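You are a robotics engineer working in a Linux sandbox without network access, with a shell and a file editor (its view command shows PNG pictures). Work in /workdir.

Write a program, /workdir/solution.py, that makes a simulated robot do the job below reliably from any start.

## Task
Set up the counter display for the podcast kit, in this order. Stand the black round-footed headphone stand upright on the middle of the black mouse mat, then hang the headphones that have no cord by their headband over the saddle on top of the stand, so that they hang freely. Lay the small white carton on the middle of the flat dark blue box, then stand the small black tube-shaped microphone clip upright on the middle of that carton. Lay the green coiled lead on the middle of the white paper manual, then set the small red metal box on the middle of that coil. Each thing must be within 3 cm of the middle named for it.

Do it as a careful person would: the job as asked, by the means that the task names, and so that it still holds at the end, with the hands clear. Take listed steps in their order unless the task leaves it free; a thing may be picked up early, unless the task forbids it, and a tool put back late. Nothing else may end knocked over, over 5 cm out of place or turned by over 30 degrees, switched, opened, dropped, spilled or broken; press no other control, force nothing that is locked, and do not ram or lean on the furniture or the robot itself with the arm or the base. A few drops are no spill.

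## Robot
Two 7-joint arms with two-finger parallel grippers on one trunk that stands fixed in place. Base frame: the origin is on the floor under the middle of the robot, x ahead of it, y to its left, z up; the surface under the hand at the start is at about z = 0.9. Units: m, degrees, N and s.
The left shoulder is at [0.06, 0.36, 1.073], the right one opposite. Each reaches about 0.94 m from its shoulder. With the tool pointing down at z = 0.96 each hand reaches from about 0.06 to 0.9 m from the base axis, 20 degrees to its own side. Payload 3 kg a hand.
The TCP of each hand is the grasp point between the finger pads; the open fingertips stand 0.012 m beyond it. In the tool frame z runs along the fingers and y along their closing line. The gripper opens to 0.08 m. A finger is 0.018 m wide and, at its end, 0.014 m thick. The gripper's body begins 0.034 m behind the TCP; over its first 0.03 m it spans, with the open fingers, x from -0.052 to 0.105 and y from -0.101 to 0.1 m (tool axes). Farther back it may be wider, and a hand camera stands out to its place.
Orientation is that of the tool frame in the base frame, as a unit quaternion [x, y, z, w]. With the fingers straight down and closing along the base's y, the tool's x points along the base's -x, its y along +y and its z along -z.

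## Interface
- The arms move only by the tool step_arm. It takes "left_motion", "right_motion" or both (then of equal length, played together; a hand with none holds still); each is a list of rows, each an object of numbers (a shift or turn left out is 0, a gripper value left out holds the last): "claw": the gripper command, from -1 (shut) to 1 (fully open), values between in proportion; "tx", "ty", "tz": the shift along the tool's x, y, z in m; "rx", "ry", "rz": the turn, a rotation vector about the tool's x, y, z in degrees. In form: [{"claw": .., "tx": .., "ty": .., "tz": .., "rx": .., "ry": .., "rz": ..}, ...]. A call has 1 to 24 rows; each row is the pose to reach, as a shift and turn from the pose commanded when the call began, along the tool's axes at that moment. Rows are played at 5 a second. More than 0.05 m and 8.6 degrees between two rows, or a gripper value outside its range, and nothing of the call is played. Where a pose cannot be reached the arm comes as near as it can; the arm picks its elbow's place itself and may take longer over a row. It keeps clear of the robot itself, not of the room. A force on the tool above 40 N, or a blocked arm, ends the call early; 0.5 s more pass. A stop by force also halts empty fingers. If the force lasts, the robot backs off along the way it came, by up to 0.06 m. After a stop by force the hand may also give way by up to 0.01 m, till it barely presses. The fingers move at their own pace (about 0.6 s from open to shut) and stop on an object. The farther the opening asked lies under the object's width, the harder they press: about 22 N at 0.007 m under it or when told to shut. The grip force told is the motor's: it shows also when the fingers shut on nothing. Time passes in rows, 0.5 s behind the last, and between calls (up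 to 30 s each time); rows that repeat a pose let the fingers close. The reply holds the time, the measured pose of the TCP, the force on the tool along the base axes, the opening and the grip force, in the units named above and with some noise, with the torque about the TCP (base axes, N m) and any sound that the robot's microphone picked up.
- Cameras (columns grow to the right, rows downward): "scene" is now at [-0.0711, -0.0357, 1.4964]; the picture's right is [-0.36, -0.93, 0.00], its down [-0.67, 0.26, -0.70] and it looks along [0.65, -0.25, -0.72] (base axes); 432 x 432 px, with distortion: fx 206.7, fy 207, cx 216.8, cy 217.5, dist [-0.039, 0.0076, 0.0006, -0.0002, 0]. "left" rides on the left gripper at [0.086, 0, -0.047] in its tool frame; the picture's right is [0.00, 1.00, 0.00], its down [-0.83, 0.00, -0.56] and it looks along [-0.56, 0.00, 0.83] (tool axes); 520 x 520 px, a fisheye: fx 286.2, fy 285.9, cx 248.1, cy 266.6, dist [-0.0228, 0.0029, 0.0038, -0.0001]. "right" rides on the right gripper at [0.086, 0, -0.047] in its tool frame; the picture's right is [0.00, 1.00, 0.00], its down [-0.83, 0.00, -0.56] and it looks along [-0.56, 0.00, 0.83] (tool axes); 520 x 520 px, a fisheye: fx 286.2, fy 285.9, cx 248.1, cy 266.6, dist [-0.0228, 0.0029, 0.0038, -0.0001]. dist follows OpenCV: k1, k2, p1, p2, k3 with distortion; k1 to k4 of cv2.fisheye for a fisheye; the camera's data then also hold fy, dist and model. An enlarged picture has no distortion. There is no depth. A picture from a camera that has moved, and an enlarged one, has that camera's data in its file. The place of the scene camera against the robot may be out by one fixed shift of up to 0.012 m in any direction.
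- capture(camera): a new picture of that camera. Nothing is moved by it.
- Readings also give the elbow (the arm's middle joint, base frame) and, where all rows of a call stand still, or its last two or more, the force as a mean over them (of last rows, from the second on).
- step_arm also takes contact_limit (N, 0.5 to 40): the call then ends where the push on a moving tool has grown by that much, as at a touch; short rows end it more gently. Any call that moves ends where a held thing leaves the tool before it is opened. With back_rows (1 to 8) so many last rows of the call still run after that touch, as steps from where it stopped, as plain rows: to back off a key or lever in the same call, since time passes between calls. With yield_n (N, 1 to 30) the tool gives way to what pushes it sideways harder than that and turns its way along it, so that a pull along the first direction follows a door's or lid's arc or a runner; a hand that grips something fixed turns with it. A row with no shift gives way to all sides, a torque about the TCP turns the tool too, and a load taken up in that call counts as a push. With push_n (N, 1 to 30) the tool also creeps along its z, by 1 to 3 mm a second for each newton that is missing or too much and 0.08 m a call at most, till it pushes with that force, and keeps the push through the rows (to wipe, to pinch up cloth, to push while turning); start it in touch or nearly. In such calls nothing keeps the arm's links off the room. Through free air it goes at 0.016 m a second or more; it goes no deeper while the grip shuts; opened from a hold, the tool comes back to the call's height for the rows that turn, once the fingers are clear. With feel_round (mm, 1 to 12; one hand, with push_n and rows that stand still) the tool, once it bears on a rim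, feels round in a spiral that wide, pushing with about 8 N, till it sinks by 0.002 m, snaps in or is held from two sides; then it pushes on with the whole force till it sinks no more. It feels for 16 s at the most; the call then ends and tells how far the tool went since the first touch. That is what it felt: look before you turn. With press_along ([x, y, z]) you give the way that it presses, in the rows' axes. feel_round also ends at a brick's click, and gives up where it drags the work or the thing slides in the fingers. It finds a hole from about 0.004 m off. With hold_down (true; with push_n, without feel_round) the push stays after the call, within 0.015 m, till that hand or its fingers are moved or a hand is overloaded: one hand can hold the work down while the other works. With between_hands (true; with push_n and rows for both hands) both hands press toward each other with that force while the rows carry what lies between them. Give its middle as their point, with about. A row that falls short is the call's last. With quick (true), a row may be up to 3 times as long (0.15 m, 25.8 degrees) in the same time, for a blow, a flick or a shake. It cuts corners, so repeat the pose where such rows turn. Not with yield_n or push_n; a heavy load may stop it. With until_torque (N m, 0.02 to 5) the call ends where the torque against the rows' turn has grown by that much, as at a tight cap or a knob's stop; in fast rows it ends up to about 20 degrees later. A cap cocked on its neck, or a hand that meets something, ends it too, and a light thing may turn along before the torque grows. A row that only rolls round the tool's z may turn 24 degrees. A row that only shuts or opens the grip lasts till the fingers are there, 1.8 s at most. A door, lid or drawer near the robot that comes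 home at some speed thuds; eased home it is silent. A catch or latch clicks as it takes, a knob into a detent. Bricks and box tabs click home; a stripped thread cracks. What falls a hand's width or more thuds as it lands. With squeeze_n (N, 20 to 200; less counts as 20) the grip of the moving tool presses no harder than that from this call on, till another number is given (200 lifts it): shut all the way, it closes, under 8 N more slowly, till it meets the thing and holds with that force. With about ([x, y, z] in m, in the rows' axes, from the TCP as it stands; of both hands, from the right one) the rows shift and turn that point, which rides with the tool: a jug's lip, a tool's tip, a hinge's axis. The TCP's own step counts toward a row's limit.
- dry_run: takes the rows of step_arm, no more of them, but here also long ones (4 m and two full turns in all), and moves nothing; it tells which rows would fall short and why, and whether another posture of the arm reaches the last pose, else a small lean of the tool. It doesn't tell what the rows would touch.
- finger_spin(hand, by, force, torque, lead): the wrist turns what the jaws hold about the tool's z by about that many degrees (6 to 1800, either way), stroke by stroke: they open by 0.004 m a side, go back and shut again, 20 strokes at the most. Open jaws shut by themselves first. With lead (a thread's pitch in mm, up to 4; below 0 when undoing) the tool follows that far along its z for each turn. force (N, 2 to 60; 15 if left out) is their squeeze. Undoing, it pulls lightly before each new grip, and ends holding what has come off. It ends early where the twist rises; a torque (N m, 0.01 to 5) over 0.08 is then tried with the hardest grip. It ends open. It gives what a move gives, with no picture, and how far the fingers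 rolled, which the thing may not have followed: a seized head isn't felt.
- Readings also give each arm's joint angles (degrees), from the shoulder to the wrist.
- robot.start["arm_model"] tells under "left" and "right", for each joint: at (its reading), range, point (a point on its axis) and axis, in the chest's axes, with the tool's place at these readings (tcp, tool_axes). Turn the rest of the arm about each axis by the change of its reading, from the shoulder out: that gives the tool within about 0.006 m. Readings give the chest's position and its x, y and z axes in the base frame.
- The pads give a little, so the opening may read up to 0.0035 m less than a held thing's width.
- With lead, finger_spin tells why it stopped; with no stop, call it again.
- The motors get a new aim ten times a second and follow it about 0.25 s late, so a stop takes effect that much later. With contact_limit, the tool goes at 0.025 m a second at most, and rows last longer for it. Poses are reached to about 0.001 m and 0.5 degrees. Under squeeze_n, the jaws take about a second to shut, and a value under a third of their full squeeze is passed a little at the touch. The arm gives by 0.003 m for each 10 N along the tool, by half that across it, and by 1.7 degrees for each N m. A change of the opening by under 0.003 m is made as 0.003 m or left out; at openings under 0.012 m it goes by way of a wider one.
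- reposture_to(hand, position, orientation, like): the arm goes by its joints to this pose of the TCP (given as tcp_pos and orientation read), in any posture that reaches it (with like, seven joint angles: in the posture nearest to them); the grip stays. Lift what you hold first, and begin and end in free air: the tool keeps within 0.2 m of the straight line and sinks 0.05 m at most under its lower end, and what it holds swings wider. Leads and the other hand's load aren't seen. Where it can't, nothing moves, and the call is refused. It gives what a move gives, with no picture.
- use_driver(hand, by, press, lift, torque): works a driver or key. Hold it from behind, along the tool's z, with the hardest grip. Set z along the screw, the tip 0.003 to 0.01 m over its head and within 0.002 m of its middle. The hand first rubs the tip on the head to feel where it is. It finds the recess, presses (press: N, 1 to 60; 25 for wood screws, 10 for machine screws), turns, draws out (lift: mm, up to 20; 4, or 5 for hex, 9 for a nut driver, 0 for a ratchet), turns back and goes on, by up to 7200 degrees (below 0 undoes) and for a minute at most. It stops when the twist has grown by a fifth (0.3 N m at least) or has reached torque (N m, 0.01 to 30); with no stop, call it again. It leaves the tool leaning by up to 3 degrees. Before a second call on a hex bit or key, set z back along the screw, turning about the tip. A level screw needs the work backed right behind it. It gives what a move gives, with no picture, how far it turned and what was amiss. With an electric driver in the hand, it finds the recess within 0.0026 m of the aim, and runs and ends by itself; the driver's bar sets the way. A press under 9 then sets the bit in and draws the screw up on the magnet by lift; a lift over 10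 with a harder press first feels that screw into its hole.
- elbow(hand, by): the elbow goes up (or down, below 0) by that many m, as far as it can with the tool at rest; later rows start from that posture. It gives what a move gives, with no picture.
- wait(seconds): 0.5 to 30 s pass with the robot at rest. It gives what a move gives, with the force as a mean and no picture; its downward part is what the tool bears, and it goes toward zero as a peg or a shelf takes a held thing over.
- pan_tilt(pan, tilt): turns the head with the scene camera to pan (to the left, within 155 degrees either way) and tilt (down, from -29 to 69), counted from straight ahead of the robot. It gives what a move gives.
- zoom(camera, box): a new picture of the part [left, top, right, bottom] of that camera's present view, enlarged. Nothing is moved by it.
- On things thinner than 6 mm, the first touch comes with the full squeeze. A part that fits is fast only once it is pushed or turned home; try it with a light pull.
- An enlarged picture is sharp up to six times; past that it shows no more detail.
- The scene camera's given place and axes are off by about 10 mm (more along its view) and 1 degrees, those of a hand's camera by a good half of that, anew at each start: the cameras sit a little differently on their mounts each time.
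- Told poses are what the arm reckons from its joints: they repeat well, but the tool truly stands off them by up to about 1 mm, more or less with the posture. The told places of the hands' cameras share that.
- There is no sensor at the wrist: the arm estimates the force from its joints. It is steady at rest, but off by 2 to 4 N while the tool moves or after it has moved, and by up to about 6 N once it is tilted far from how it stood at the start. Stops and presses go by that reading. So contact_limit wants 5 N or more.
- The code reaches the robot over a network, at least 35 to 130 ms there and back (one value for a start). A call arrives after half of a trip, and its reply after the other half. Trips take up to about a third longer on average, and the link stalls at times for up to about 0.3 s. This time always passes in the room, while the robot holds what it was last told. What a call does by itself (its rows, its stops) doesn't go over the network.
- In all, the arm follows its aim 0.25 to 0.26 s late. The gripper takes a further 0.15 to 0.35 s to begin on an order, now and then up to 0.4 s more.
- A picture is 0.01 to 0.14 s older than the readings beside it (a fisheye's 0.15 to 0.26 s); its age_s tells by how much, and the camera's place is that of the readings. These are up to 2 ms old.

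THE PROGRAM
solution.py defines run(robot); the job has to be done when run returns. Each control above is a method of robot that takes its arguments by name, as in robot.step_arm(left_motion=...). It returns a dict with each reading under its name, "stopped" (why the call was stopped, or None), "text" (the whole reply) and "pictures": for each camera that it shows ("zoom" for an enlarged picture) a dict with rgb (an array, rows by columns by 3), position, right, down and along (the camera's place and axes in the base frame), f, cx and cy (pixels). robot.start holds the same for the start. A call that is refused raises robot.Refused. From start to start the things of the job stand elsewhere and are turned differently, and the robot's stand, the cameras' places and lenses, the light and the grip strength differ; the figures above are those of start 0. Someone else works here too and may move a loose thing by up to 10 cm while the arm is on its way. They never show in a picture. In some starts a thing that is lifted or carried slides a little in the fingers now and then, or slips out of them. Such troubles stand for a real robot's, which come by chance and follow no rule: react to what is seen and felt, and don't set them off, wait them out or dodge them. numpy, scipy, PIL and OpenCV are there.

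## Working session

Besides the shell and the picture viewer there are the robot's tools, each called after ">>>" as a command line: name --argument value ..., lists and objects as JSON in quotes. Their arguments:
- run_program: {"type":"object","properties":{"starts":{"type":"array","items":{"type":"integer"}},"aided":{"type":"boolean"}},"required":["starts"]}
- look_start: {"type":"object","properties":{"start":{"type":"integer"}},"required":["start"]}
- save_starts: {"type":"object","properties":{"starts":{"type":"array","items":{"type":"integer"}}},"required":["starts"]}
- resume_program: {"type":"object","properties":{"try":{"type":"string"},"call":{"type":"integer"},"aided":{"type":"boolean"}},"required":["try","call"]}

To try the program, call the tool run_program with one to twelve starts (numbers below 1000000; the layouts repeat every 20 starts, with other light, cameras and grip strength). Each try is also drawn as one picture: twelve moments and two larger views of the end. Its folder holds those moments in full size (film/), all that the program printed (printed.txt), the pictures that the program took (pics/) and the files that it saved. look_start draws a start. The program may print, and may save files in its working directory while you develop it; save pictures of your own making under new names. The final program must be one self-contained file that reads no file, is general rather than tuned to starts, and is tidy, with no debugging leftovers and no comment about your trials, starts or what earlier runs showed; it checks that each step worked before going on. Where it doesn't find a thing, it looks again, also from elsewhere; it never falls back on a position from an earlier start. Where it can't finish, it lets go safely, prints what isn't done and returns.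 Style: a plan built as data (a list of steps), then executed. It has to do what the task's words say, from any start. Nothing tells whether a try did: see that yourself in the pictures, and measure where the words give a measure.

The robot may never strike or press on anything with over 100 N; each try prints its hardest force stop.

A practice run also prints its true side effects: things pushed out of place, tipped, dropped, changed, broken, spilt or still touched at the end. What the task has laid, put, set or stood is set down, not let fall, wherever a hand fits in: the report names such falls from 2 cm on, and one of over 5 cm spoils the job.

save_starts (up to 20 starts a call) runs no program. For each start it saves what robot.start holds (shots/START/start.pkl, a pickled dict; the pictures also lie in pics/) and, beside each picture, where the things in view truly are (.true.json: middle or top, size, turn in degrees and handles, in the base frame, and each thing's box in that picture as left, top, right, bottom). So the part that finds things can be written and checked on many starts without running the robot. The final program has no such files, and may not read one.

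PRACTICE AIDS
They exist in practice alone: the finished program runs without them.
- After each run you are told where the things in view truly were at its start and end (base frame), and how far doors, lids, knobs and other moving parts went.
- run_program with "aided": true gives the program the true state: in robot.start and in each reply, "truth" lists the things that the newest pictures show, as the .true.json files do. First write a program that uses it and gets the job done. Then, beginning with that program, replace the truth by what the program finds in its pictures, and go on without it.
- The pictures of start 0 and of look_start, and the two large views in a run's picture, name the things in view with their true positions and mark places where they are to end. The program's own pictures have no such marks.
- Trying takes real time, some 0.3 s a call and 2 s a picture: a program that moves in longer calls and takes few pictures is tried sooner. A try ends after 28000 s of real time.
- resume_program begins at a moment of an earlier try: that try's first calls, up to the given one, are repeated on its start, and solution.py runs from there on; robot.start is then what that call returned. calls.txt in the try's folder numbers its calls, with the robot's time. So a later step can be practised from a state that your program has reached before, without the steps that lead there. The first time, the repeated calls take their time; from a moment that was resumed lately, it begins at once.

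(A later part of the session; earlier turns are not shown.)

```bash
cd /workdir/dev; cat parts/p4_arm.py parts/p6_body.py
```

```text
# ------------------------------------------------------------------------------------------------
# The arms
# ------------------------------------------------------------------------------------------------

HANDS = ("left", "right")
OTHER = {"left": "right", "right": "left"}
PALM = [span((-0.034, -0.102, -0.105), (0.034, 0.102, -0.034)),
        span((-0.052, -0.025, -0.11), (0.105, 0.025, -0.034))]
TRUNK = Solid([span((-0.3, -0.1, 0.5), (-0.04, 0.1, 1.62))], spacing=0.5)
ARM_RADII = np.array([0.06] * 13 + [0.045, 0.035, 0.04, 0.055, 0.055, 0.05, 0.055, 0.05, 0.048, 0.032])
HAND_BALLS = np.array([(0, y, -0.07, 0.052) for y in (-0.07, -0.025, 0.025, 0.07)]
                      + [(0.075, 0, -0.06, 0.04), (0, -0.045, -0.012, 0.03), (0, 0.045, -0.012, 0.03)])
ALL_RADII = np.r_[ARM_RADII, HAND_BALLS[:, 3]]


@functools.cache
def hand_solid(opening):
    """The gripper in its tool frame."""
    inner = opening / 2
    fingers = [span((-0.009, side * (inner + near), low), (0.009, side * (inner + far), high))
               for side in (-1, 1) for near, far, low, high in (
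                   (0, 0.014, -0.004, 0.012), (0.002, 0.019, -0.012, -0.004), (0.004, 0.025, -0.034, -0.012))]
    return Solid(fingers + PALM)


@functools.cache
def own_hand_solid(opening):
    """What a hand's camera sees of its own gripper, a little enlarged."""
    inner = opening / 2
    fingers = [span((-0.011, side * (inner - 0.003), low), (0.011, side * (inner + far), high))
               for side in (-1, 1) for far, low, high in ((0.018, -0.01, 0.014), (0.028, -0.04, -0.003))]
    return Solid(fingers + [span((-0.034, -0.105, -0.105), (0.034, 0.105, -0.03))], spacing=0.5)


class Arm:
    """Kinematics of one arm, for whole arrays of postures (joint angles in radians) at once."""

    def __init__(self, model, chest):
        self.at, self.limits = np.radians(model["at"]), np.radians(model["range"])
        self.points = carry(chest, np.array(model["point"]))
        self.axes = unit(np.array(model["axis"])) @ chest[:3, :3].T
        tool = shift(*model["tcp"])
        tool[:3, :3] = Rotation.from_matrix(np.transpose(model["tool_axes"])).as_matrix()
        self.tool = chest @ tool
        self.crosses = np.cross(self.axes[:, None], -np.eye(3))
        self.side = np.sign(self.axes[0, 2])  # the arms are mirror images of each other

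    def frames(self, postures):
        """The tool's pose, and a point on each joint's axis with that axis."""
        angles = (postures - self.at)[..., None, None]
        swings = (np.eye(3) + np.sin(angles) * self.crosses
                  + (1 - np.cos(angles)) * (self.crosses @ self.crosses))
        steps = np.zeros(swings.shape[:-2] + (4, 4))
        steps[..., :3, :3], steps[..., 3, 3] = swings, 1
        steps[..., :3, 3] = self.points - (swings @ self.points[..., None])[..., 0]
        for joint in range(1, 7):
            steps[..., joint, :, :] = steps[..., joint - 1, :, :] @ steps[..., joint, :, :]
        points = (steps[..., :3, :3] @ self.points[..., None])[..., 0] + steps[..., :3, 3]
        axes = (steps[..., :3, :3] @ self.axes[..., None])[..., 0]
        return steps[..., 6, :, :] @ self.tool, points, axes

    def pose(self, postures):
        return self.frames(postures)[0]

    def toward(self, postures, targets, rounds, damping=1e-4):
        """Postures moved toward the targets by the least joint motion, as the arm itself does it."""
        for _ in range(rounds):
            tool, points, axes = self.frames(postures)
            error = np.concatenate([
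                targets[..., :3, 3] - tool[..., :3, 3],
                rotation_vector(targets[..., :3, :3] @ np.swapaxes(tool[..., :3, :3], -1, -2))], -1)
            effect = np.concatenate([np.cross(axes, tool[..., None, :3, 3] - points), axes], -1)
            normal = np.swapaxes(effect, -1, -2) @ effect + damping * np.eye(6)
            step = (effect @ np.linalg.solve(normal, error[..., None]))[..., 0]
            step /= np.maximum(np.abs(step).max(-1, keepdims=True) / 0.5, 1)
            postures = np.clip(postures + step, *self.limits.T)
        return postures

    def balls(self, postures):
        """Centres of balls that cover the arm (ARM_RADII) and then the open hand (ALL_RADII)."""
        tool, points, axes = self.frames(postures)
        shoulder, upper, elbow, wrist, flange = (points[..., i, :] for i in (1, 2, 3, 5, 6))
        fore = wrist - axes[..., 4, :] * (axes[..., 4, :] * (wrist - elbow)).sum(-1, keepdims=True)
        knuckle = flange - 0.107 * tool[..., :3, 2]
        sideways, down = axes[..., 5, :] * self.side, tool[..., :3, 2]
        centres = [shoulder + axes[..., 1, :] * offset for offset in (-0.06, 0.06)]
        centres += [shoulder + (upper - shoulder) * share for share in (0, 0.22, 0.42, 0.6, 0.8)]
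        centres += [elbow + axes[..., 3, :] * offset for offset in (-0.055, 0, 0.055)]
        centres += [fore + (wrist - fore) * share + sideways * offset for share, offset in (
            (0.1, 0), (0.25, 0), (0.4, 0), (0.55, 0.05), (0.7, 0.075), (0.85, 0.08), (1, 0.08), (1, 0.01))]
        centres += [(wrist + knuckle) / 2, knuckle, knuckle + 0.04 * down, flange - 0.025 * down,
                    flange - 0.025 * down - 0.06 * self.side * tool[..., :3, 1]]
        return np.concatenate([np.stack(centres, -2), carry(tool, HAND_BALLS[:, :3])], -2)

    def postures_for(self, targets, swivels=(0, -30, 30, -60, 60)):
        """For each target pose, one posture for each swivel of the elbow; not all of them reach it."""
        targets = np.repeat(targets[:, None], len(swivels), 1)
        way = targets[..., :3, 3] - 0.2 * targets[..., :3, 2] - self.points[0]
        reach = np.hypot(way[..., 0], way[..., 1])
        seeds = np.zeros(targets.shape[:2] + (7,))
        seeds[..., 0] = self.side * np.arctan2(way[..., 1], way[..., 0]) + np.radians(swivels)
        seeds[..., 2] = -0.8 * np.radians(swivels)
        seeds[..., 1] = np.radians(np.interp(reach, [0.25, 0.75], [-25, 45]))
        seeds[..., 3] = np.radians(np.interp(reach, [0.25, 0.75], [145, 55]))
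        seeds[..., 5] = np.pi - seeds[..., 1] - seeds[..., 3]
        tool, _, axes = self.frames(seeds)
        roll = np.arctan2((np.cross(tool[..., :3, 1], targets[..., :3, 1]) * axes[..., 6, :]).sum(-1),
                          (tool[..., :3, 1] * targets[..., :3, 1]).sum(-1))
        middle = self.limits[6].mean()
        seeds[..., 6] = (roll - middle + np.pi) % (2 * np.pi) - np.pi + middle
        return self.toward(self.toward(seeds, targets, 4, 0.01), targets, 6)

    def strain(self, postures, targets):
        """A cost for awkward postures; infinite where they miss their targets."""
        distance, angle = gap(self.pose(postures), targets)
        degrees, (low, high) = np.degrees(postures), np.degrees(self.limits).T
        slack = np.minimum(degrees - low, high - degrees).min(-1)
        cost = (2 * ramp(slack, 20, 0) ** 2 + 1.5 * ramp(degrees[..., 3], 48, 28) ** 2
                + 0.3 * (degrees[..., 2] / 60) ** 2 + 0.2 * (degrees[..., 4] / 60) ** 2)
        missed = (distance > 0.002) | (angle > 1) | (slack < 4) | (degrees[..., 3] < 30)
        return np.where(missed, np.inf, cost)


class Figure:
    """The robot's shape as it stands, from its latest readings."""

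    def __init__(self, start):
        chest = shift(*start["chest position"])
        chest[:3, :3] = np.transpose(start["chest axes"])
        self.arms = {hand: Arm(start["arm_model"][hand], chest) for hand in HANDS}
        self.tools, self.postures, self.widths = {}, {}, {}
        self.read(start)

    def read(self, reply):
        for hand in HANDS:
            if hand + "_tcp_pos" in reply:
                tool = shift(*reply[hand + "_tcp_pos"])
                tool[:3, :3] = Rotation.from_quat(reply[hand + "_orientation"]).as_matrix()
                self.tools[hand], self.widths[hand] = tool, reply[hand + "_width"]
                self.postures[hand] = np.radians(reply[hand + "_joint angles"])

    def hand(self, hand):
        return hand_solid(round(self.widths[hand], 3))

    def covers(self, view):
        """Which of a view's rays meet the robot."""
        rays = view.rays
        covered = np.zeros(len(rays), bool)
        for hand, arm in self.arms.items():
            offsets = arm.balls(self.postures[hand])[:len(ARM_RADII)] - view.position
            distances = length(offsets)
            near_edge = np.sqrt(np.maximum(distances ** 2 - (ARM_RADII + 0.008) ** 2, 0))
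            covered |= (rays @ offsets.T > near_edge).any(1)
            solid = self.hand(hand)
            if view.camera == hand:
                solid = own_hand_solid(round(self.widths[hand], 3))
            covered |= np.isfinite(solid.depth(self.tools[hand], view.position, rays))
        return covered
# ------------------------------------------------------------------------------------------------
# Moving and looking
# ------------------------------------------------------------------------------------------------

MOST_ROWS = 24
TOUCH = 6  # N
SURE, LIKELY, GONE = 0.8, 0.65, 0.45  # shares of a thing's outline that a picture bears out
ENOUGH = 25  # points of an outline that tell whether the thing is there
STRAY = 0.13  # how far from its last place a thing is first looked for
LOOKOUTS = {
    "left": [shift(0.38, y, 1.42) @ turn("z", 35) @ POINTING_DOWN for y in (0.15, 0.08, 0.0)],
    "right": [shift(0.36, -0.58, 1.4) @ turn("z", -35) @ POINTING_DOWN],
}


class Trouble(Exception):
    """Something has not gone as planned."""


class Body:
    """The robot's controls, in terms of poses."""

    def __init__(self, robot):
        self.robot, self.figure = robot, Figure(robot.start)

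    def call(self, control, **arguments):
        try:
            reply = getattr(self.robot, control)(**arguments)
        except self.robot.Refused as refusal:
            raise Trouble(f"{control} was refused: {refusal}") from refusal
        self.figure.read(reply)
        return reply

    def play(self, hand, poses, opening=None, **options):
        """Plays the poses as rows; tells why they were stopped, if they were."""
        claw = {} if opening is None else {"claw": 2 * opening / FULL_OPENING - 1}
        for first in range(0, len(poses), MOST_ROWS):
            local = inverse(self.figure.tools[hand]) @ np.array(poses[first:first + MOST_ROWS])
            numbers = np.c_[local[:, :3, 3], np.degrees(rotation_vector(local[:, :3, :3]))].tolist()
            rows = [dict(zip(("tx", "ty", "tz", "rx", "ry", "rz"), row), **claw) for row in numbers]
            stopped = self.call("step_arm", **{hand + "_motion": rows}, **options)["stopped"]
            if stopped:
                return stopped
        return None

    def follow(self, hand, route, opening=None, step=0.045):
        """Moves the tool along a route, easing into and out of each of its legs."""
        poses = []
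        for start, end in zip([self.figure.tools[hand]] + list(route), route):
            distance, angle = gap(start, end)
            count = int(np.ceil(1.5 * max(distance / step, angle / 8) - 0.02))
            poses += [between(start, end, 3 * share ** 2 - 2 * share ** 3)
                      for share in np.linspace(0, 1, count + 1)[1:]]
        stopped = self.play(hand, poses + [route[-1]], opening)
        distance, angle = gap(self.figure.tools[hand], route[-1])
        if stopped or distance > 0.008 or angle > 4:
            raise Trouble(stopped or "the arm fell short of its aim")

    def feel(self, hand, end, step):
        """Moves the tool straight to a pose until it touches something; tells whether it did."""
        stopped = self.play(hand, sampled([self.figure.tools[hand], end], step, 2), contact_limit=TOUCH)
        return bool(stopped)

    def set_jaws(self, hand, opening):
        claw = 2 * opening / FULL_OPENING - 1
        self.call("step_arm", **{hand + "_motion": [{"claw": claw}] * 2})

    def reposture(self, hand, posture):
        tool = self.figure.arms[hand].pose(posture)
        reply = self.call("reposture_to", hand=hand, position=tool[:3, 3].tolist(),
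                          orientation=Rotation.from_matrix(tool[:3, :3]).as_quat().tolist(),
                          like=np.degrees(posture).tolist())
        if reply["stopped"]:
            raise Trouble(reply["stopped"])


class Eyes:
    """Takes pictures, and keeps what is known of the things in step with them."""

    def __init__(self, body):
        self.body, self.figure = body, body.figure
        self.mounts = {camera: np.zeros(6) for camera in MOUNT_SPREAD}
        self.world = self.vision = None

    def view_of(self, picture, camera):
        view = View(picture, camera, self.mounts[camera])
        view.hide(self.figure.covers(view))
        return view

    def look(self, *cameras):
        return [self.view_of(self.body.call("capture", camera=camera)["pictures"][camera], camera)
                for camera in cameras]

    def jaws_in(self, views):
        """The open pads of the hands whose views these are, each with a view that shows them."""
        return [(Thing("pads", OPEN_PADS, self.figure.tools[view.camera]),
                 View(view.picture, view.camera, view.mount)) for view in views if view.camera in HANDS]

    def find_counter(self, views, jaws):
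        """Places the room by the counter's front edge and its right end."""
        Vision(World(0, 0)).calibrate(views, jaws)
        hands = [view for view in views if view.camera in HANDS]
        front, _ = strongest_step(hands, 0, np.arange(0.05, 0.45, 0.002), np.arange(-0.8, 0.6, 0.01))
        right, _ = strongest_step([view for view in views if view.camera == "right"], 1,
                                  np.arange(-1.45, -0.7, 0.003), front + np.arange(0.03, 0.35, 0.005))
        self.world = World(front, right)
        self.vision = Vision(self.world)

    @staticmethod
    def accept(thing, sighting):
        thing.pose, thing.seat, thing.lost = sighting.pose, sighting.seat, False

    def find_all(self, views, jaws):
        """Finds the things that stand on the counter, the plainest first, and the cameras' offsets."""
        for demanded in (SURE, LIKELY):
            for thing in self.world.things.values():
                if thing.lost:
                    sighting = self.vision.search(thing, views, self.world.bounds(0.02), slack=0.004)
                    if sighting.quality > demanded:
                        self.accept(thing, sighting)
            self.vision.calibrate(views, jaws)
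        for thing in self.world.others(None):
            sighting = self.vision.sighting(thing, thing.seated(), views, 0.002)
            self.accept(thing, self.vision.best_twin(thing, sighting, views, 0.002))
        self.vision.calibrate(views, jaws)
        for thing in self.world.others(None):
            if tilt(thing.pose) > 1:
                thing.seat = thing.pose

    def seek(self, thing, views, reach):
        """The best sighting of the thing within reach of its last place, resting in any way."""
        bounds = self.world.bounds(0.0)
        if thing.pose is not None:
            around = thing.middle()[:2, None] + [-reach, reach]
            bounds = np.clip(around, bounds[:, :1], bounds[:, 1:])
        sighting = self.vision.search(thing, views, bounds, thing.kind.rests, self.world.levels(thing, bounds))
        if sighting.quality > GONE:
            sighting = self.vision.best_twin(thing, sighting, views, 0.003)
        if len(views) > 1 and 0.3 < sighting.quality < 0.92:
            sighting = self.vision.askew(thing, sighting, views)
        return sighting

    def follow(self, thing, views, closely=False):
        """Brings a resting thing's pose up to date; tells whether the views show it.

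        A close look always sets the pose; one from afar only where the thing has clearly moved.
        """
        quality, tested = self.vision.quality(thing, thing.pose, views, 0.004)
        if tested < ENOUGH:
            return False
        best = Sighting(thing.pose, thing.seat, quality, tested)
        if closely or quality < SURE:
            fitted = self.vision.sighting(thing, thing.seated(), views, 0.004, leeway(0.3))
            if fitted.quality > quality - 0.05:
                best = fitted
        if best.quality < (SURE if closely else LIKELY):
            elsewhere = self.seek(thing, views, STRAY)
            if elsewhere.quality > max(best.quality + 0.12, LIKELY if closely else SURE):
                best = elsewhere
        if best.quality < GONE:
            thing.lost = True
            return False
        if closely or (best.quality > max(quality + 0.15, SURE) and gap(best.pose, thing.pose)[0] > 0.015):
            self.accept(thing, best)
        return best.quality > (GONE if closely else LIKELY)

    def follow_others(self, views, *apart):
        for thing in self.world.others(None):
            if thing not in apart and not thing.held_by:
                self.follow(thing, views)
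                thing.lost = False

    def follow_held(self, thing, views):
        """Brings the pose of a thing in the hand up to date, where it has slid in the fingers."""
        axes = self.figure.tools[thing.held_by][:3, :3]
        pose = self.vision.refine(thing, thing.pose, views, np.array([0.005, 0.001, 0.005, 2, 8, 2]), axes)
        before, after = (self.vision.quality(thing, place, views)[0] for place in (thing.pose, pose))
        if after > max(before + 0.08, LIKELY):
            thing.pose = pose
```

```bash
cd /workdir/dev; cat parts/p5_planner.py
```

```text
# ------------------------------------------------------------------------------------------------
# Planning
# ------------------------------------------------------------------------------------------------

HOVER = 0.055  # from the grip back to where the hand takes its close look
ABOVE = 0.07  # from there up to where the arm arrives and leaves
CLEAR = 0.022  # the height from which a thing is lowered onto its place
FAR = 0.05  # gaps wider than this are all alike
EASY = 3.0  # a transfer that costs more is weighed against one in two stages
PARKS = {
    "left": [shift(0.38, y, 1.42) @ turn("z", -40) @ POINTING_DOWN for y in (0.32, 0.25, 0.18)],
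    "right": [shift(0.38, -0.5, 1.42) @ turn("z", 40) @ POINTING_DOWN],
}


@dataclass
class Step:
    """One thing onto the middle of another.

    height: of the thing's underside over its base's; turns: the turns against the base in which
    it may rest; entry: the level offset, in the base's axes, from which it has to come in;
    crosswise: the cost of resting across the base.
    """
    words: str
    thing: str
    base: str
    height: float
    turns: tuple = tuple(range(0, 360, 30))
    entry: tuple = (0, 0, 0)
    crosswise: float = 0.0


@dataclass
class Goal:
    """Where a thing is to rest, and the level offset from which it has to come in."""
    pose: np.ndarray
    entry: np.ndarray = field(default_factory=lambda: np.zeros(3))
    cost: float = 0.0


@dataclass
class Hold:
    """A hand on a thing: the grip, the tool's pose and the arm's posture."""
    hand: str
    grip: Grip
    tool: np.ndarray
    posture: np.ndarray
    cost: float = 0.0


@dataclass
class Transfer:
    hold: Hold
    goal: Goal
    route: list
    cost: float


def crowding(gaps, comfortable=0.04):
    """A cost for narrow gaps; infinite for a touch."""
    return np.where(gaps < 0.003, np.inf, 4 * ramp(gaps, comfortable, 0) ** 2)


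def way_to(tools):
    """For tool poses at a grip: that pose, the one of the close look, and the one above it."""
    hovering = backed(tools, HOVER)
    return np.stack([tools, hovering, raised(hovering, ABOVE)], -3)


def sampled(route, step=0.03, turn_step=15):
    """Poses along a route at short intervals, without its first one."""
    poses = []
    for start, end in zip(route, route[1:]):
        distance, angle = gap(start, end)
        count = int(np.ceil(max(distance / step, angle / turn_step, 1e-6)))
        poses += [between(start, end, (i + 1) / count) for i in range(count)]
    return np.array(poses)


class Surroundings:
    """All that one arm has to keep clear of."""

    def __init__(self, world, other_arm, ignored=()):
        self.other_arm = other_arm
        self.obstacles = [(solid, world.corner, trust) for solid, trust in ROOM] + [(TRUNK, np.eye(4), 1)]
        self.obstacles += [(thing.kind.solid, thing.pose, 1 if thing.kind.height > 0.01 else 3)
                           for thing in world.others(None) if thing not in ignored]

    def ball_gaps(self, centres):
        """The gap from each ball of an arm to the nearest obstacle."""
        radii = np.broadcast_to(ALL_RADII[:centres.shape[-2]], centres.shape[:-1]).ravel()
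        points, gaps = centres.reshape(-1, 3), np.full(radii.shape, FAR)
        for solid, pose, trust in self.obstacles:
            distances = solid.distance(carry(inverse(pose), points), 0.06 + FAR)
            gaps = np.minimum(gaps, (distances - radii) * trust)
        near = length(points - self.other_arm.mean(0)) < 0.55
        between_arms = cdist(points[near], self.other_arm) - ALL_RADII
        gaps[near] = np.minimum(gaps[near], 0.6 * (between_arms.min(1) - radii[near]))
        return gaps.reshape(centres.shape[:-1])

    def arm_cost(self, arm, postures):
        """The crowding of an arm, without its hand, along sequences of postures."""
        gaps = self.ball_gaps(arm.balls(postures)[..., :len(ARM_RADII), :]).min(-2)
        costs = crowding(gaps, FAR)
        return 0.7 * costs.max(-1) + 0.15 * costs.sum(-1)

    def gaps(self, solid, poses):
        """The gap from a solid at each of these poses to the nearest obstacle."""
        flat = poses.reshape(-1, 4, 4)
        result, centres = np.full(len(flat), FAR), carry(flat, solid.centre[None])[:, 0]
        for obstacle, pose, trust in self.obstacles:
            back = inverse(pose)
            near = obstacle.distance(carry(back, centres), 0) < solid.radius + FAR / trust
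            if near.any():
                gaps = solid.gaps_to(obstacle, back @ flat[near], FAR / trust)
                result[near] = np.minimum(result[near], gaps * trust)
        return result.reshape(poses.shape[:-2])


class Planner:
    """Chooses hands, grips, postures and routes, by the world as it is known."""

    def __init__(self, world, figure):
        self.world, self.figure = world, figure
        self.random = np.random.default_rng(0)
        self.parks = dict(figure.postures)
        for hand in HANDS:
            self.parks[hand] = self.posture_at(hand, PARKS[hand])

    def surroundings(self, hand, *ignored):
        other = OTHER[hand]
        return Surroundings(self.world, self.figure.arms[other].balls(self.parks[other]), ignored)

    def posture_at(self, hand, targets):
        """The best posture at one of the targets, the earlier ones preferred; None if there is none."""
        arm, targets = self.figure.arms[hand], np.array(targets)
        postures = arm.postures_for(targets)
        gaps = self.surroundings(hand).ball_gaps(arm.balls(postures))
        costs = (arm.strain(postures, targets[:, None]) + crowding(gaps, FAR).sum(-1) * 0.4
                 + 0.2 * np.arange(len(targets))[:, None])
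        return postures.reshape(-1, 7)[costs.argmin()] if np.isfinite(costs.min()) else None

    def transit(self, hand, end):
        """Postures by which the empty arm goes to the posture `end`; None if there is no way."""
        arm, start = self.figure.arms[hand], self.figure.postures[hand]
        other = OTHER[hand]
        around = Surroundings(self.world, self.figure.arms[other].balls(self.figure.postures[other]))
        allowed = np.minimum(around.ball_gaps(arm.balls(np.array([start, end]))).min(0) - 0.004, 0.012)
        best, best_cost = None, np.inf
        for shares, count in (((), 1), ((0.5,), 40), ((0.1, 0.9), 60), ((0.25, 0.75), 150)):
            if best_cost < 1.5 + 0.5 * len(shares):
                break
            stops = [np.tile(start, (count, 1))]
            stops += [self.detours(arm, start + (end - start) * share, count) for share in shares]
            stops = np.stack(stops + [np.tile(end, (count, 1))], 1)
            legs = np.diff(stops, axis=1)
            along = np.linspace(0, 1, 24 // legs.shape[1] + 2)[:, None]
            postures = (stops[:, :-1, None] + legs[:, :, None] * along).reshape(count, -1, 7)
            gaps = around.ball_gaps(arm.balls(postures))
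            ends = np.minimum(gaps[:, 0], gaps[:, -1])
            squeeze = ramp(gaps.min(1), FAR, 0) ** 2 - ramp(ends, FAR, 0) ** 2
            costs = (6 * squeeze.max(-1) + 0.5 * len(shares)
                     + 0.5 * (length(legs[..., :6]).sum(-1) - length((end - start)[:6])))
            costs[(gaps < allowed).any((1, 2))] = np.inf
            if costs.min() < best_cost:
                best, best_cost = list(stops[costs.argmin(), 1:]), costs.min()
        return best

    def detours(self, arm, posture, count):
        """Postures near this one, with the hand higher, drawn in and the elbow swung at random."""
        tool = arm.pose(posture)
        inward = unit((arm.points[0] - tool[:3, 3]) * [1, 1, 0])
        offsets = (self.random.uniform(-0.03, 0.18, (count, 1)) * inward
                   + self.random.normal(0, 0.03, (count, 3)))
        offsets[:, 2] = self.random.uniform(0, max(1.42 - tool[2, 3], 0.1), count)
        seeds = posture + self.random.normal(0, 0.35, (count, 1)) * [1, 0, -1, 0, 0, 0, 0]
        postures = arm.toward(seeds, moved(np.tile(tool, (count, 1, 1)), offsets), 4, 0.01)
        return np.clip(postures, *(arm.limits + [0.1, -0.1]).T)

    @contextlib.contextmanager
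    def imagining(self, poses):
        """Has things stand at these poses for the time being."""
        real = {thing: thing.pose for thing in poses}
        try:
            for thing, pose in poses.items():
                thing.pose = pose
            yield
        finally:
            for thing, pose in real.items():
                thing.pose = pose

    def goals(self, step, later=()):
        """The poses in which the step may end, the best first, with an eye to the later steps."""
        thing, base = self.world.things[step.thing], self.world.things[step.base]
        around, entry = self.surroundings("left", thing, base), base.pose[:3, :3] @ step.entry
        goals = []
        for yaw in step.turns:
            pose = base.pose @ shift(0, 0, step.height) @ turn("z", yaw)
            poses = np.array([raised(pose, 0.006), moved(raised(pose, CLEAR), entry)])
            cost = (min(crowding(around.gaps(thing.kind.solid, poses).min(), 0.025), 20)
                    + step.crosswise * np.sin(np.radians(yaw)) ** 2
                    + 12 * (length(entry) - unit(thing.pose[:3, 3] - pose[:3, 3]) @ entry))
            with self.imagining({thing: pose}):
                goals.append(Goal(pose, entry, cost + self.hindrance(thing, later)))
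        return sorted(goals, key=lambda goal: goal.cost)

    def hindrance(self, thing, later):
        """How much the thing, where it stands, is in the way of the later steps."""
        cost, stacked = 0.0, {}
        if later and later[0].base == thing.name:
            goal = self.goals(later[0])[0]
            cost, stacked, later = goal.cost, {self.world.things[later[0].thing]: goal.pose}, later[1:]
        with self.imagining(stacked):
            for other in (self.world.things[step.thing] for step in later):
                if length((other.pose - thing.pose)[:2, 3]) < 0.28:
                    cost += self.grips(other, enough=1)[2].min(initial=6)
        return cost

    def grips(self, thing, enough=40):
        """Grips on the thing where it lies, the tool's ways to them, and their costs."""
        options = []
        for grip in thing.kind.grips:
            lean = 180 - tilt(thing.pose @ grip.tool)
            if lean < 53:
                options.append((grip.cost + (lean / 40) ** 2, grip))
        around, grips, ways, costs = self.surroundings("left", thing), [], [], []
        for cost, grip in sorted(options, key=lambda option: option[0]):
            if len(costs) >= enough and cost > sorted(costs)[enough - 1] + (enough > 1):
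                break
            if fits(grip, thing.kind):
                way = way_to(thing.pose @ grip.tool)
                cost += crowding(around.gaps(hand_solid(grip.opening), way).min(), 0.03)
                if np.isfinite(cost):
                    grips.append(grip), ways.append(way), costs.append(cost)
        return grips, np.array(ways), np.array(costs)

    def holds(self, thing, hands=HANDS):
        """The ways to take the thing where it lies, the best first."""
        grips, ways, costs = self.grips(thing)
        result = []
        for hand in hands if grips else ():
            arm = self.figure.arms[hand]
            postures = [arm.postures_for(ways[:, 0])]
            for i in (1, 2):
                postures.append(arm.toward(postures[-1], ways[:, i, None], 4))
            postures = np.stack(postures, 2)
            totals = costs[:, None] + arm.strain(postures, ways[:, None]).max(-1)
            reached = np.isfinite(totals)
            totals[reached] += self.surroundings(hand, thing).arm_cost(arm, postures[reached])
            result += [Hold(hand, grips[i], ways[i, 0], postures[i, j, 0], totals[i, j])
                       for i, j in np.argwhere(np.isfinite(totals))
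                       if totals[i, j] < totals[i].min() + 1.5]
        return sorted(result, key=lambda hold: hold.cost)

    def transfer(self, thing, base, goals, holds=None):
        """The best way to bring the thing to one of the goals on its base; None if there is none."""
        holds = self.holds(thing) if holds is None else holds
        options = []
        for hand in HANDS:
            options += self.pairings(thing, base, [hold for hold in holds if hold.hand == hand], goals)
        best = None
        for cost, hold, goal in sorted(options, key=lambda option: option[0])[:10]:
            route, extra = self.route(thing, hold, goal, best.cost - cost - 0.3 if best else 12)
            if route:
                best = Transfer(hold, goal, route, cost + extra)
        return best

    def staging(self, step, then=None):
        """The best transfer to a free spot from which the step can be done, now or with things
        standing as they will `then`. Its cost is that of both stages."""
        thing, base = self.world.things[step.thing], self.world.things[step.base]
        holds, goals = [] if thing.kind.topples and tilt(thing.pose) < 45 else self.holds(thing), []
        for spot in self.spots(thing, base, holds, then or {}) if holds else ():
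            for yaw in (0, 90)[:1 + (thing.kind.symmetry > 1)]:
                pose = shift(*spot) @ turn("z", heading(thing.pose) + yaw)
                with self.imagining({**(then or {}), thing: pose}):
                    second = self.transfer(thing, base, self.goals(step))
                if second:
                    goals += [Goal(pose @ turn("z", spin), cost=second.cost)
                              for spin in range(0, 360, max(thing.kind.symmetry, 30))]
            if len({goal.cost for goal in goals if goal.cost < 1.5}) >= 2:
                break
        return self.transfer(thing, None, goals, holds) if goals else None

    def spots(self, thing, base, holds, then, count=5):
        """Free spots on the counter that lie well between the thing and its base."""
        xs, ys = (np.arange(low, high, 0.025) for low, high in self.world.bounds(0.11))
        spots = np.stack(np.meshgrid(xs, ys, [COUNTER_TOP]), -1).reshape(-1, 3)
        costs = length(spots - thing.pose[:3, 3]) + length(spots - base.pose[:3, 3]) / 2
        needed = length(thing.kind.solid.half[:2])
        for other in self.world.others(thing):
            for pose in (other.pose, then.get(other, other.pose)):
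                room = cdist(spots[:, :2], carry(pose, other.kind.solid.skin)[:, :2]).min(1)
                room[other.kind.solid.distance(carry(inverse(pose), spots)) < 0.02] = 0
                costs += np.where(room < needed + 0.015, np.inf,
                                  ramp(room, needed + 0.04 + 0.8 * other.kind.height, needed))
        shoulders = {hand: arm.points[0, :2] for hand, arm in self.figure.arms.items()}
        stretch = {hand: 3 * ramp(length(spots[:, :2] - shoulder), 0.68, 0.85)
                   + ramp(length(spots[:, :2] - shoulder), 0.4, 0.25) for hand, shoulder in shoulders.items()}
        nearer = min(HANDS, key=lambda hand: length(base.pose[:2, 3] - shoulders[hand]))
        costs += stretch[holds[0].hand] + stretch[nearer]
        for _ in range(count):
            if np.isfinite(costs.min()):
                spot = spots[costs.argmin()]
                costs[length(spots - spot) < 0.08] = np.inf
                yield spot

    def early_move(self, steps):
        """A later step's thing that the steps before it would hem in, and a transfer that frees it."""
        then = {}
        for i, step in enumerate(steps):
            thing = self.world.things[step.thing]
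            with self.imagining(then):
                holds = self.holds(thing) if i else []
                goal = self.goals(step, steps[i + 1:])[0]
            cost_then = holds[0].cost if holds else np.inf
            if i and cost_then > EASY:
                holds = self.holds(thing)
                transfer = self.staging(step, then) if holds and holds[0].cost < cost_then - 2 else None
                if transfer:
                    return thing, transfer
            then[thing] = goal.pose
        return None

    def pairings(self, thing, base, holds, goals):
        """Costs of those pairs of one hand's holds and goals that the arm can join."""
        if not holds:
            return []
        hand = holds[0].hand
        arm, around = self.figure.arms[hand], self.surroundings(hand, thing, base)
        starts = np.array([hold.tool for hold in holds])[:, None]
        places = np.array([goal.pose for goal in goals]) @ (inverse(thing.pose) @ starts)
        wrists = places[..., :3, 3] - 0.207 * places[..., :3, 2]
        stretch = length(wrists - arm.points[0])
        costs = (np.array([hold.cost for hold in holds])[:, None] + [goal.cost for goal in goals]
                 + 0.8 * gap(starts, places)[1] / 180)
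        guesses = np.where((stretch < 0.81) & (places[..., 2, 2] < 0.1),
                           costs + 1.5 * ramp(stretch, 0.74, 0.81), np.inf)
        order = np.argsort(guesses, axis=None)[:min(np.isfinite(guesses).sum(), 500)]
        which, where = np.unravel_index(order, costs.shape)
        if not len(order):
            return []
        starts, places, costs = starts[which, 0], places[which, where], costs[which, where]
        postures = np.array([holds[i].posture for i in which])
        for share in np.linspace(0, 1, 9)[1:]:
            postures = arm.toward(postures, between(starts, places, share), 1 if share < 1 else 3, 1e-3)
        ways = way_to(places)
        postures = arm.toward(np.repeat(postures[:, None], 3, 1), ways, 3)
        costs = costs + arm.strain(postures, ways).max(-1)
        reached = np.flatnonzero(np.isfinite(costs))
        costs[reached] += around.arm_cost(arm, postures[reached])
        result = []
        for k in np.argsort(costs)[:min(np.isfinite(costs).sum(), 120)]:
            if len(result) >= 10 and costs[k] > sorted(option[0] for option in result)[9]:
                break
            hold = holds[which[k]]
            solid = hand_solid(hold.grip.opening)
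            cost = costs[k] + crowding(around.gaps(solid, ways[k]).min(), 0.03)
            if base and solid.gaps_to(base.kind.solid, inverse(base.pose) @ raised(ways[k], 0.008), 0.01).min() < 0:
                continue
            if np.isfinite(cost):
                result.append((cost, hold, goals[where[k]]))
        return result

    def route(self, thing, hold, goal, bound):
        """The lowest clear route of the tool from the hold to the goal's entry, and its cost,
        if there is one that costs less than the bound."""
        arm, around = self.figure.arms[hold.hand], self.surroundings(hold.hand, thing)
        in_hand = inverse(hold.tool) @ thing.pose
        over = raised(goal.pose, CLEAR) @ inverse(in_hand)
        entry = moved(over, goal.entry)
        way = (entry - hold.tool)[:3, 3] * [1, 1, 0]
        sideways = unit(np.cross(way, [0, 0, 1]))
        options = sorted(((4 * height + 4 * abs(side) + 0.2 * (share > 0.5), height, side, share)
                          for height in (0.03, 0.05, 0.075, 0.1, 0.13, 0.17, 0.21, 0.27)
                          for side in (0, -0.07, 0.07, -0.14, 0.14, -0.21, 0.21)
                          for share in ((0.5, 0.25) if side == 0 else (0.5,))))

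        def narrowness(tools):
            cost = crowding(around.gaps(thing.kind.solid, tools @ in_hand).min(), 0.03)
            if np.isfinite(cost):
                cost += 0.5 * crowding(around.gaps(hand_solid(hold.grip.width), tools).min())
            return cost

        best, least = None, narrowness(entry[None])
        for cost, height, side, share in options:
            if cost + least > bound - (0.2 if best else 0):
                break
            lifted = raised(hold.tool, height)
            end = raised(entry, max(lifted[2, 3] - entry[2, 3], 0))
            middle = moved(between(lifted, end, share), side * sideways)
            middle[2, 3] = lifted[2, 3] if share == 0.5 else end[2, 3]
            tools = sampled([lifted, lifted, middle, end, entry])
            if cost + narrowness(tools[2::4]) > bound:
                continue
            cost += narrowness(tools)
            if cost < bound:
                postures = [hold.posture]
                for tool in tools:
                    postures.append(arm.toward(postures[-1], tool, 2))
                postures = np.array(postures[1:])
                cost += 0.5 * (arm.strain(postures, tools).max() + around.arm_cost(arm, postures))
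            if cost < bound:
                best, bound = [lifted, middle, end, entry], cost
        return best, bound


def fits(grip, kind):
    """Whether the open hand comes down to this grip without touching the thing."""
    if grip.fits is None:
        tools = np.array([backed(grip.tool, distance) for distance in (0, 0.012, 0.025)])
        grip.fits = hand_solid(grip.opening).gaps_to(kind.solid, tools, 0.01).min() > 0.0025
    return grip.fits
```

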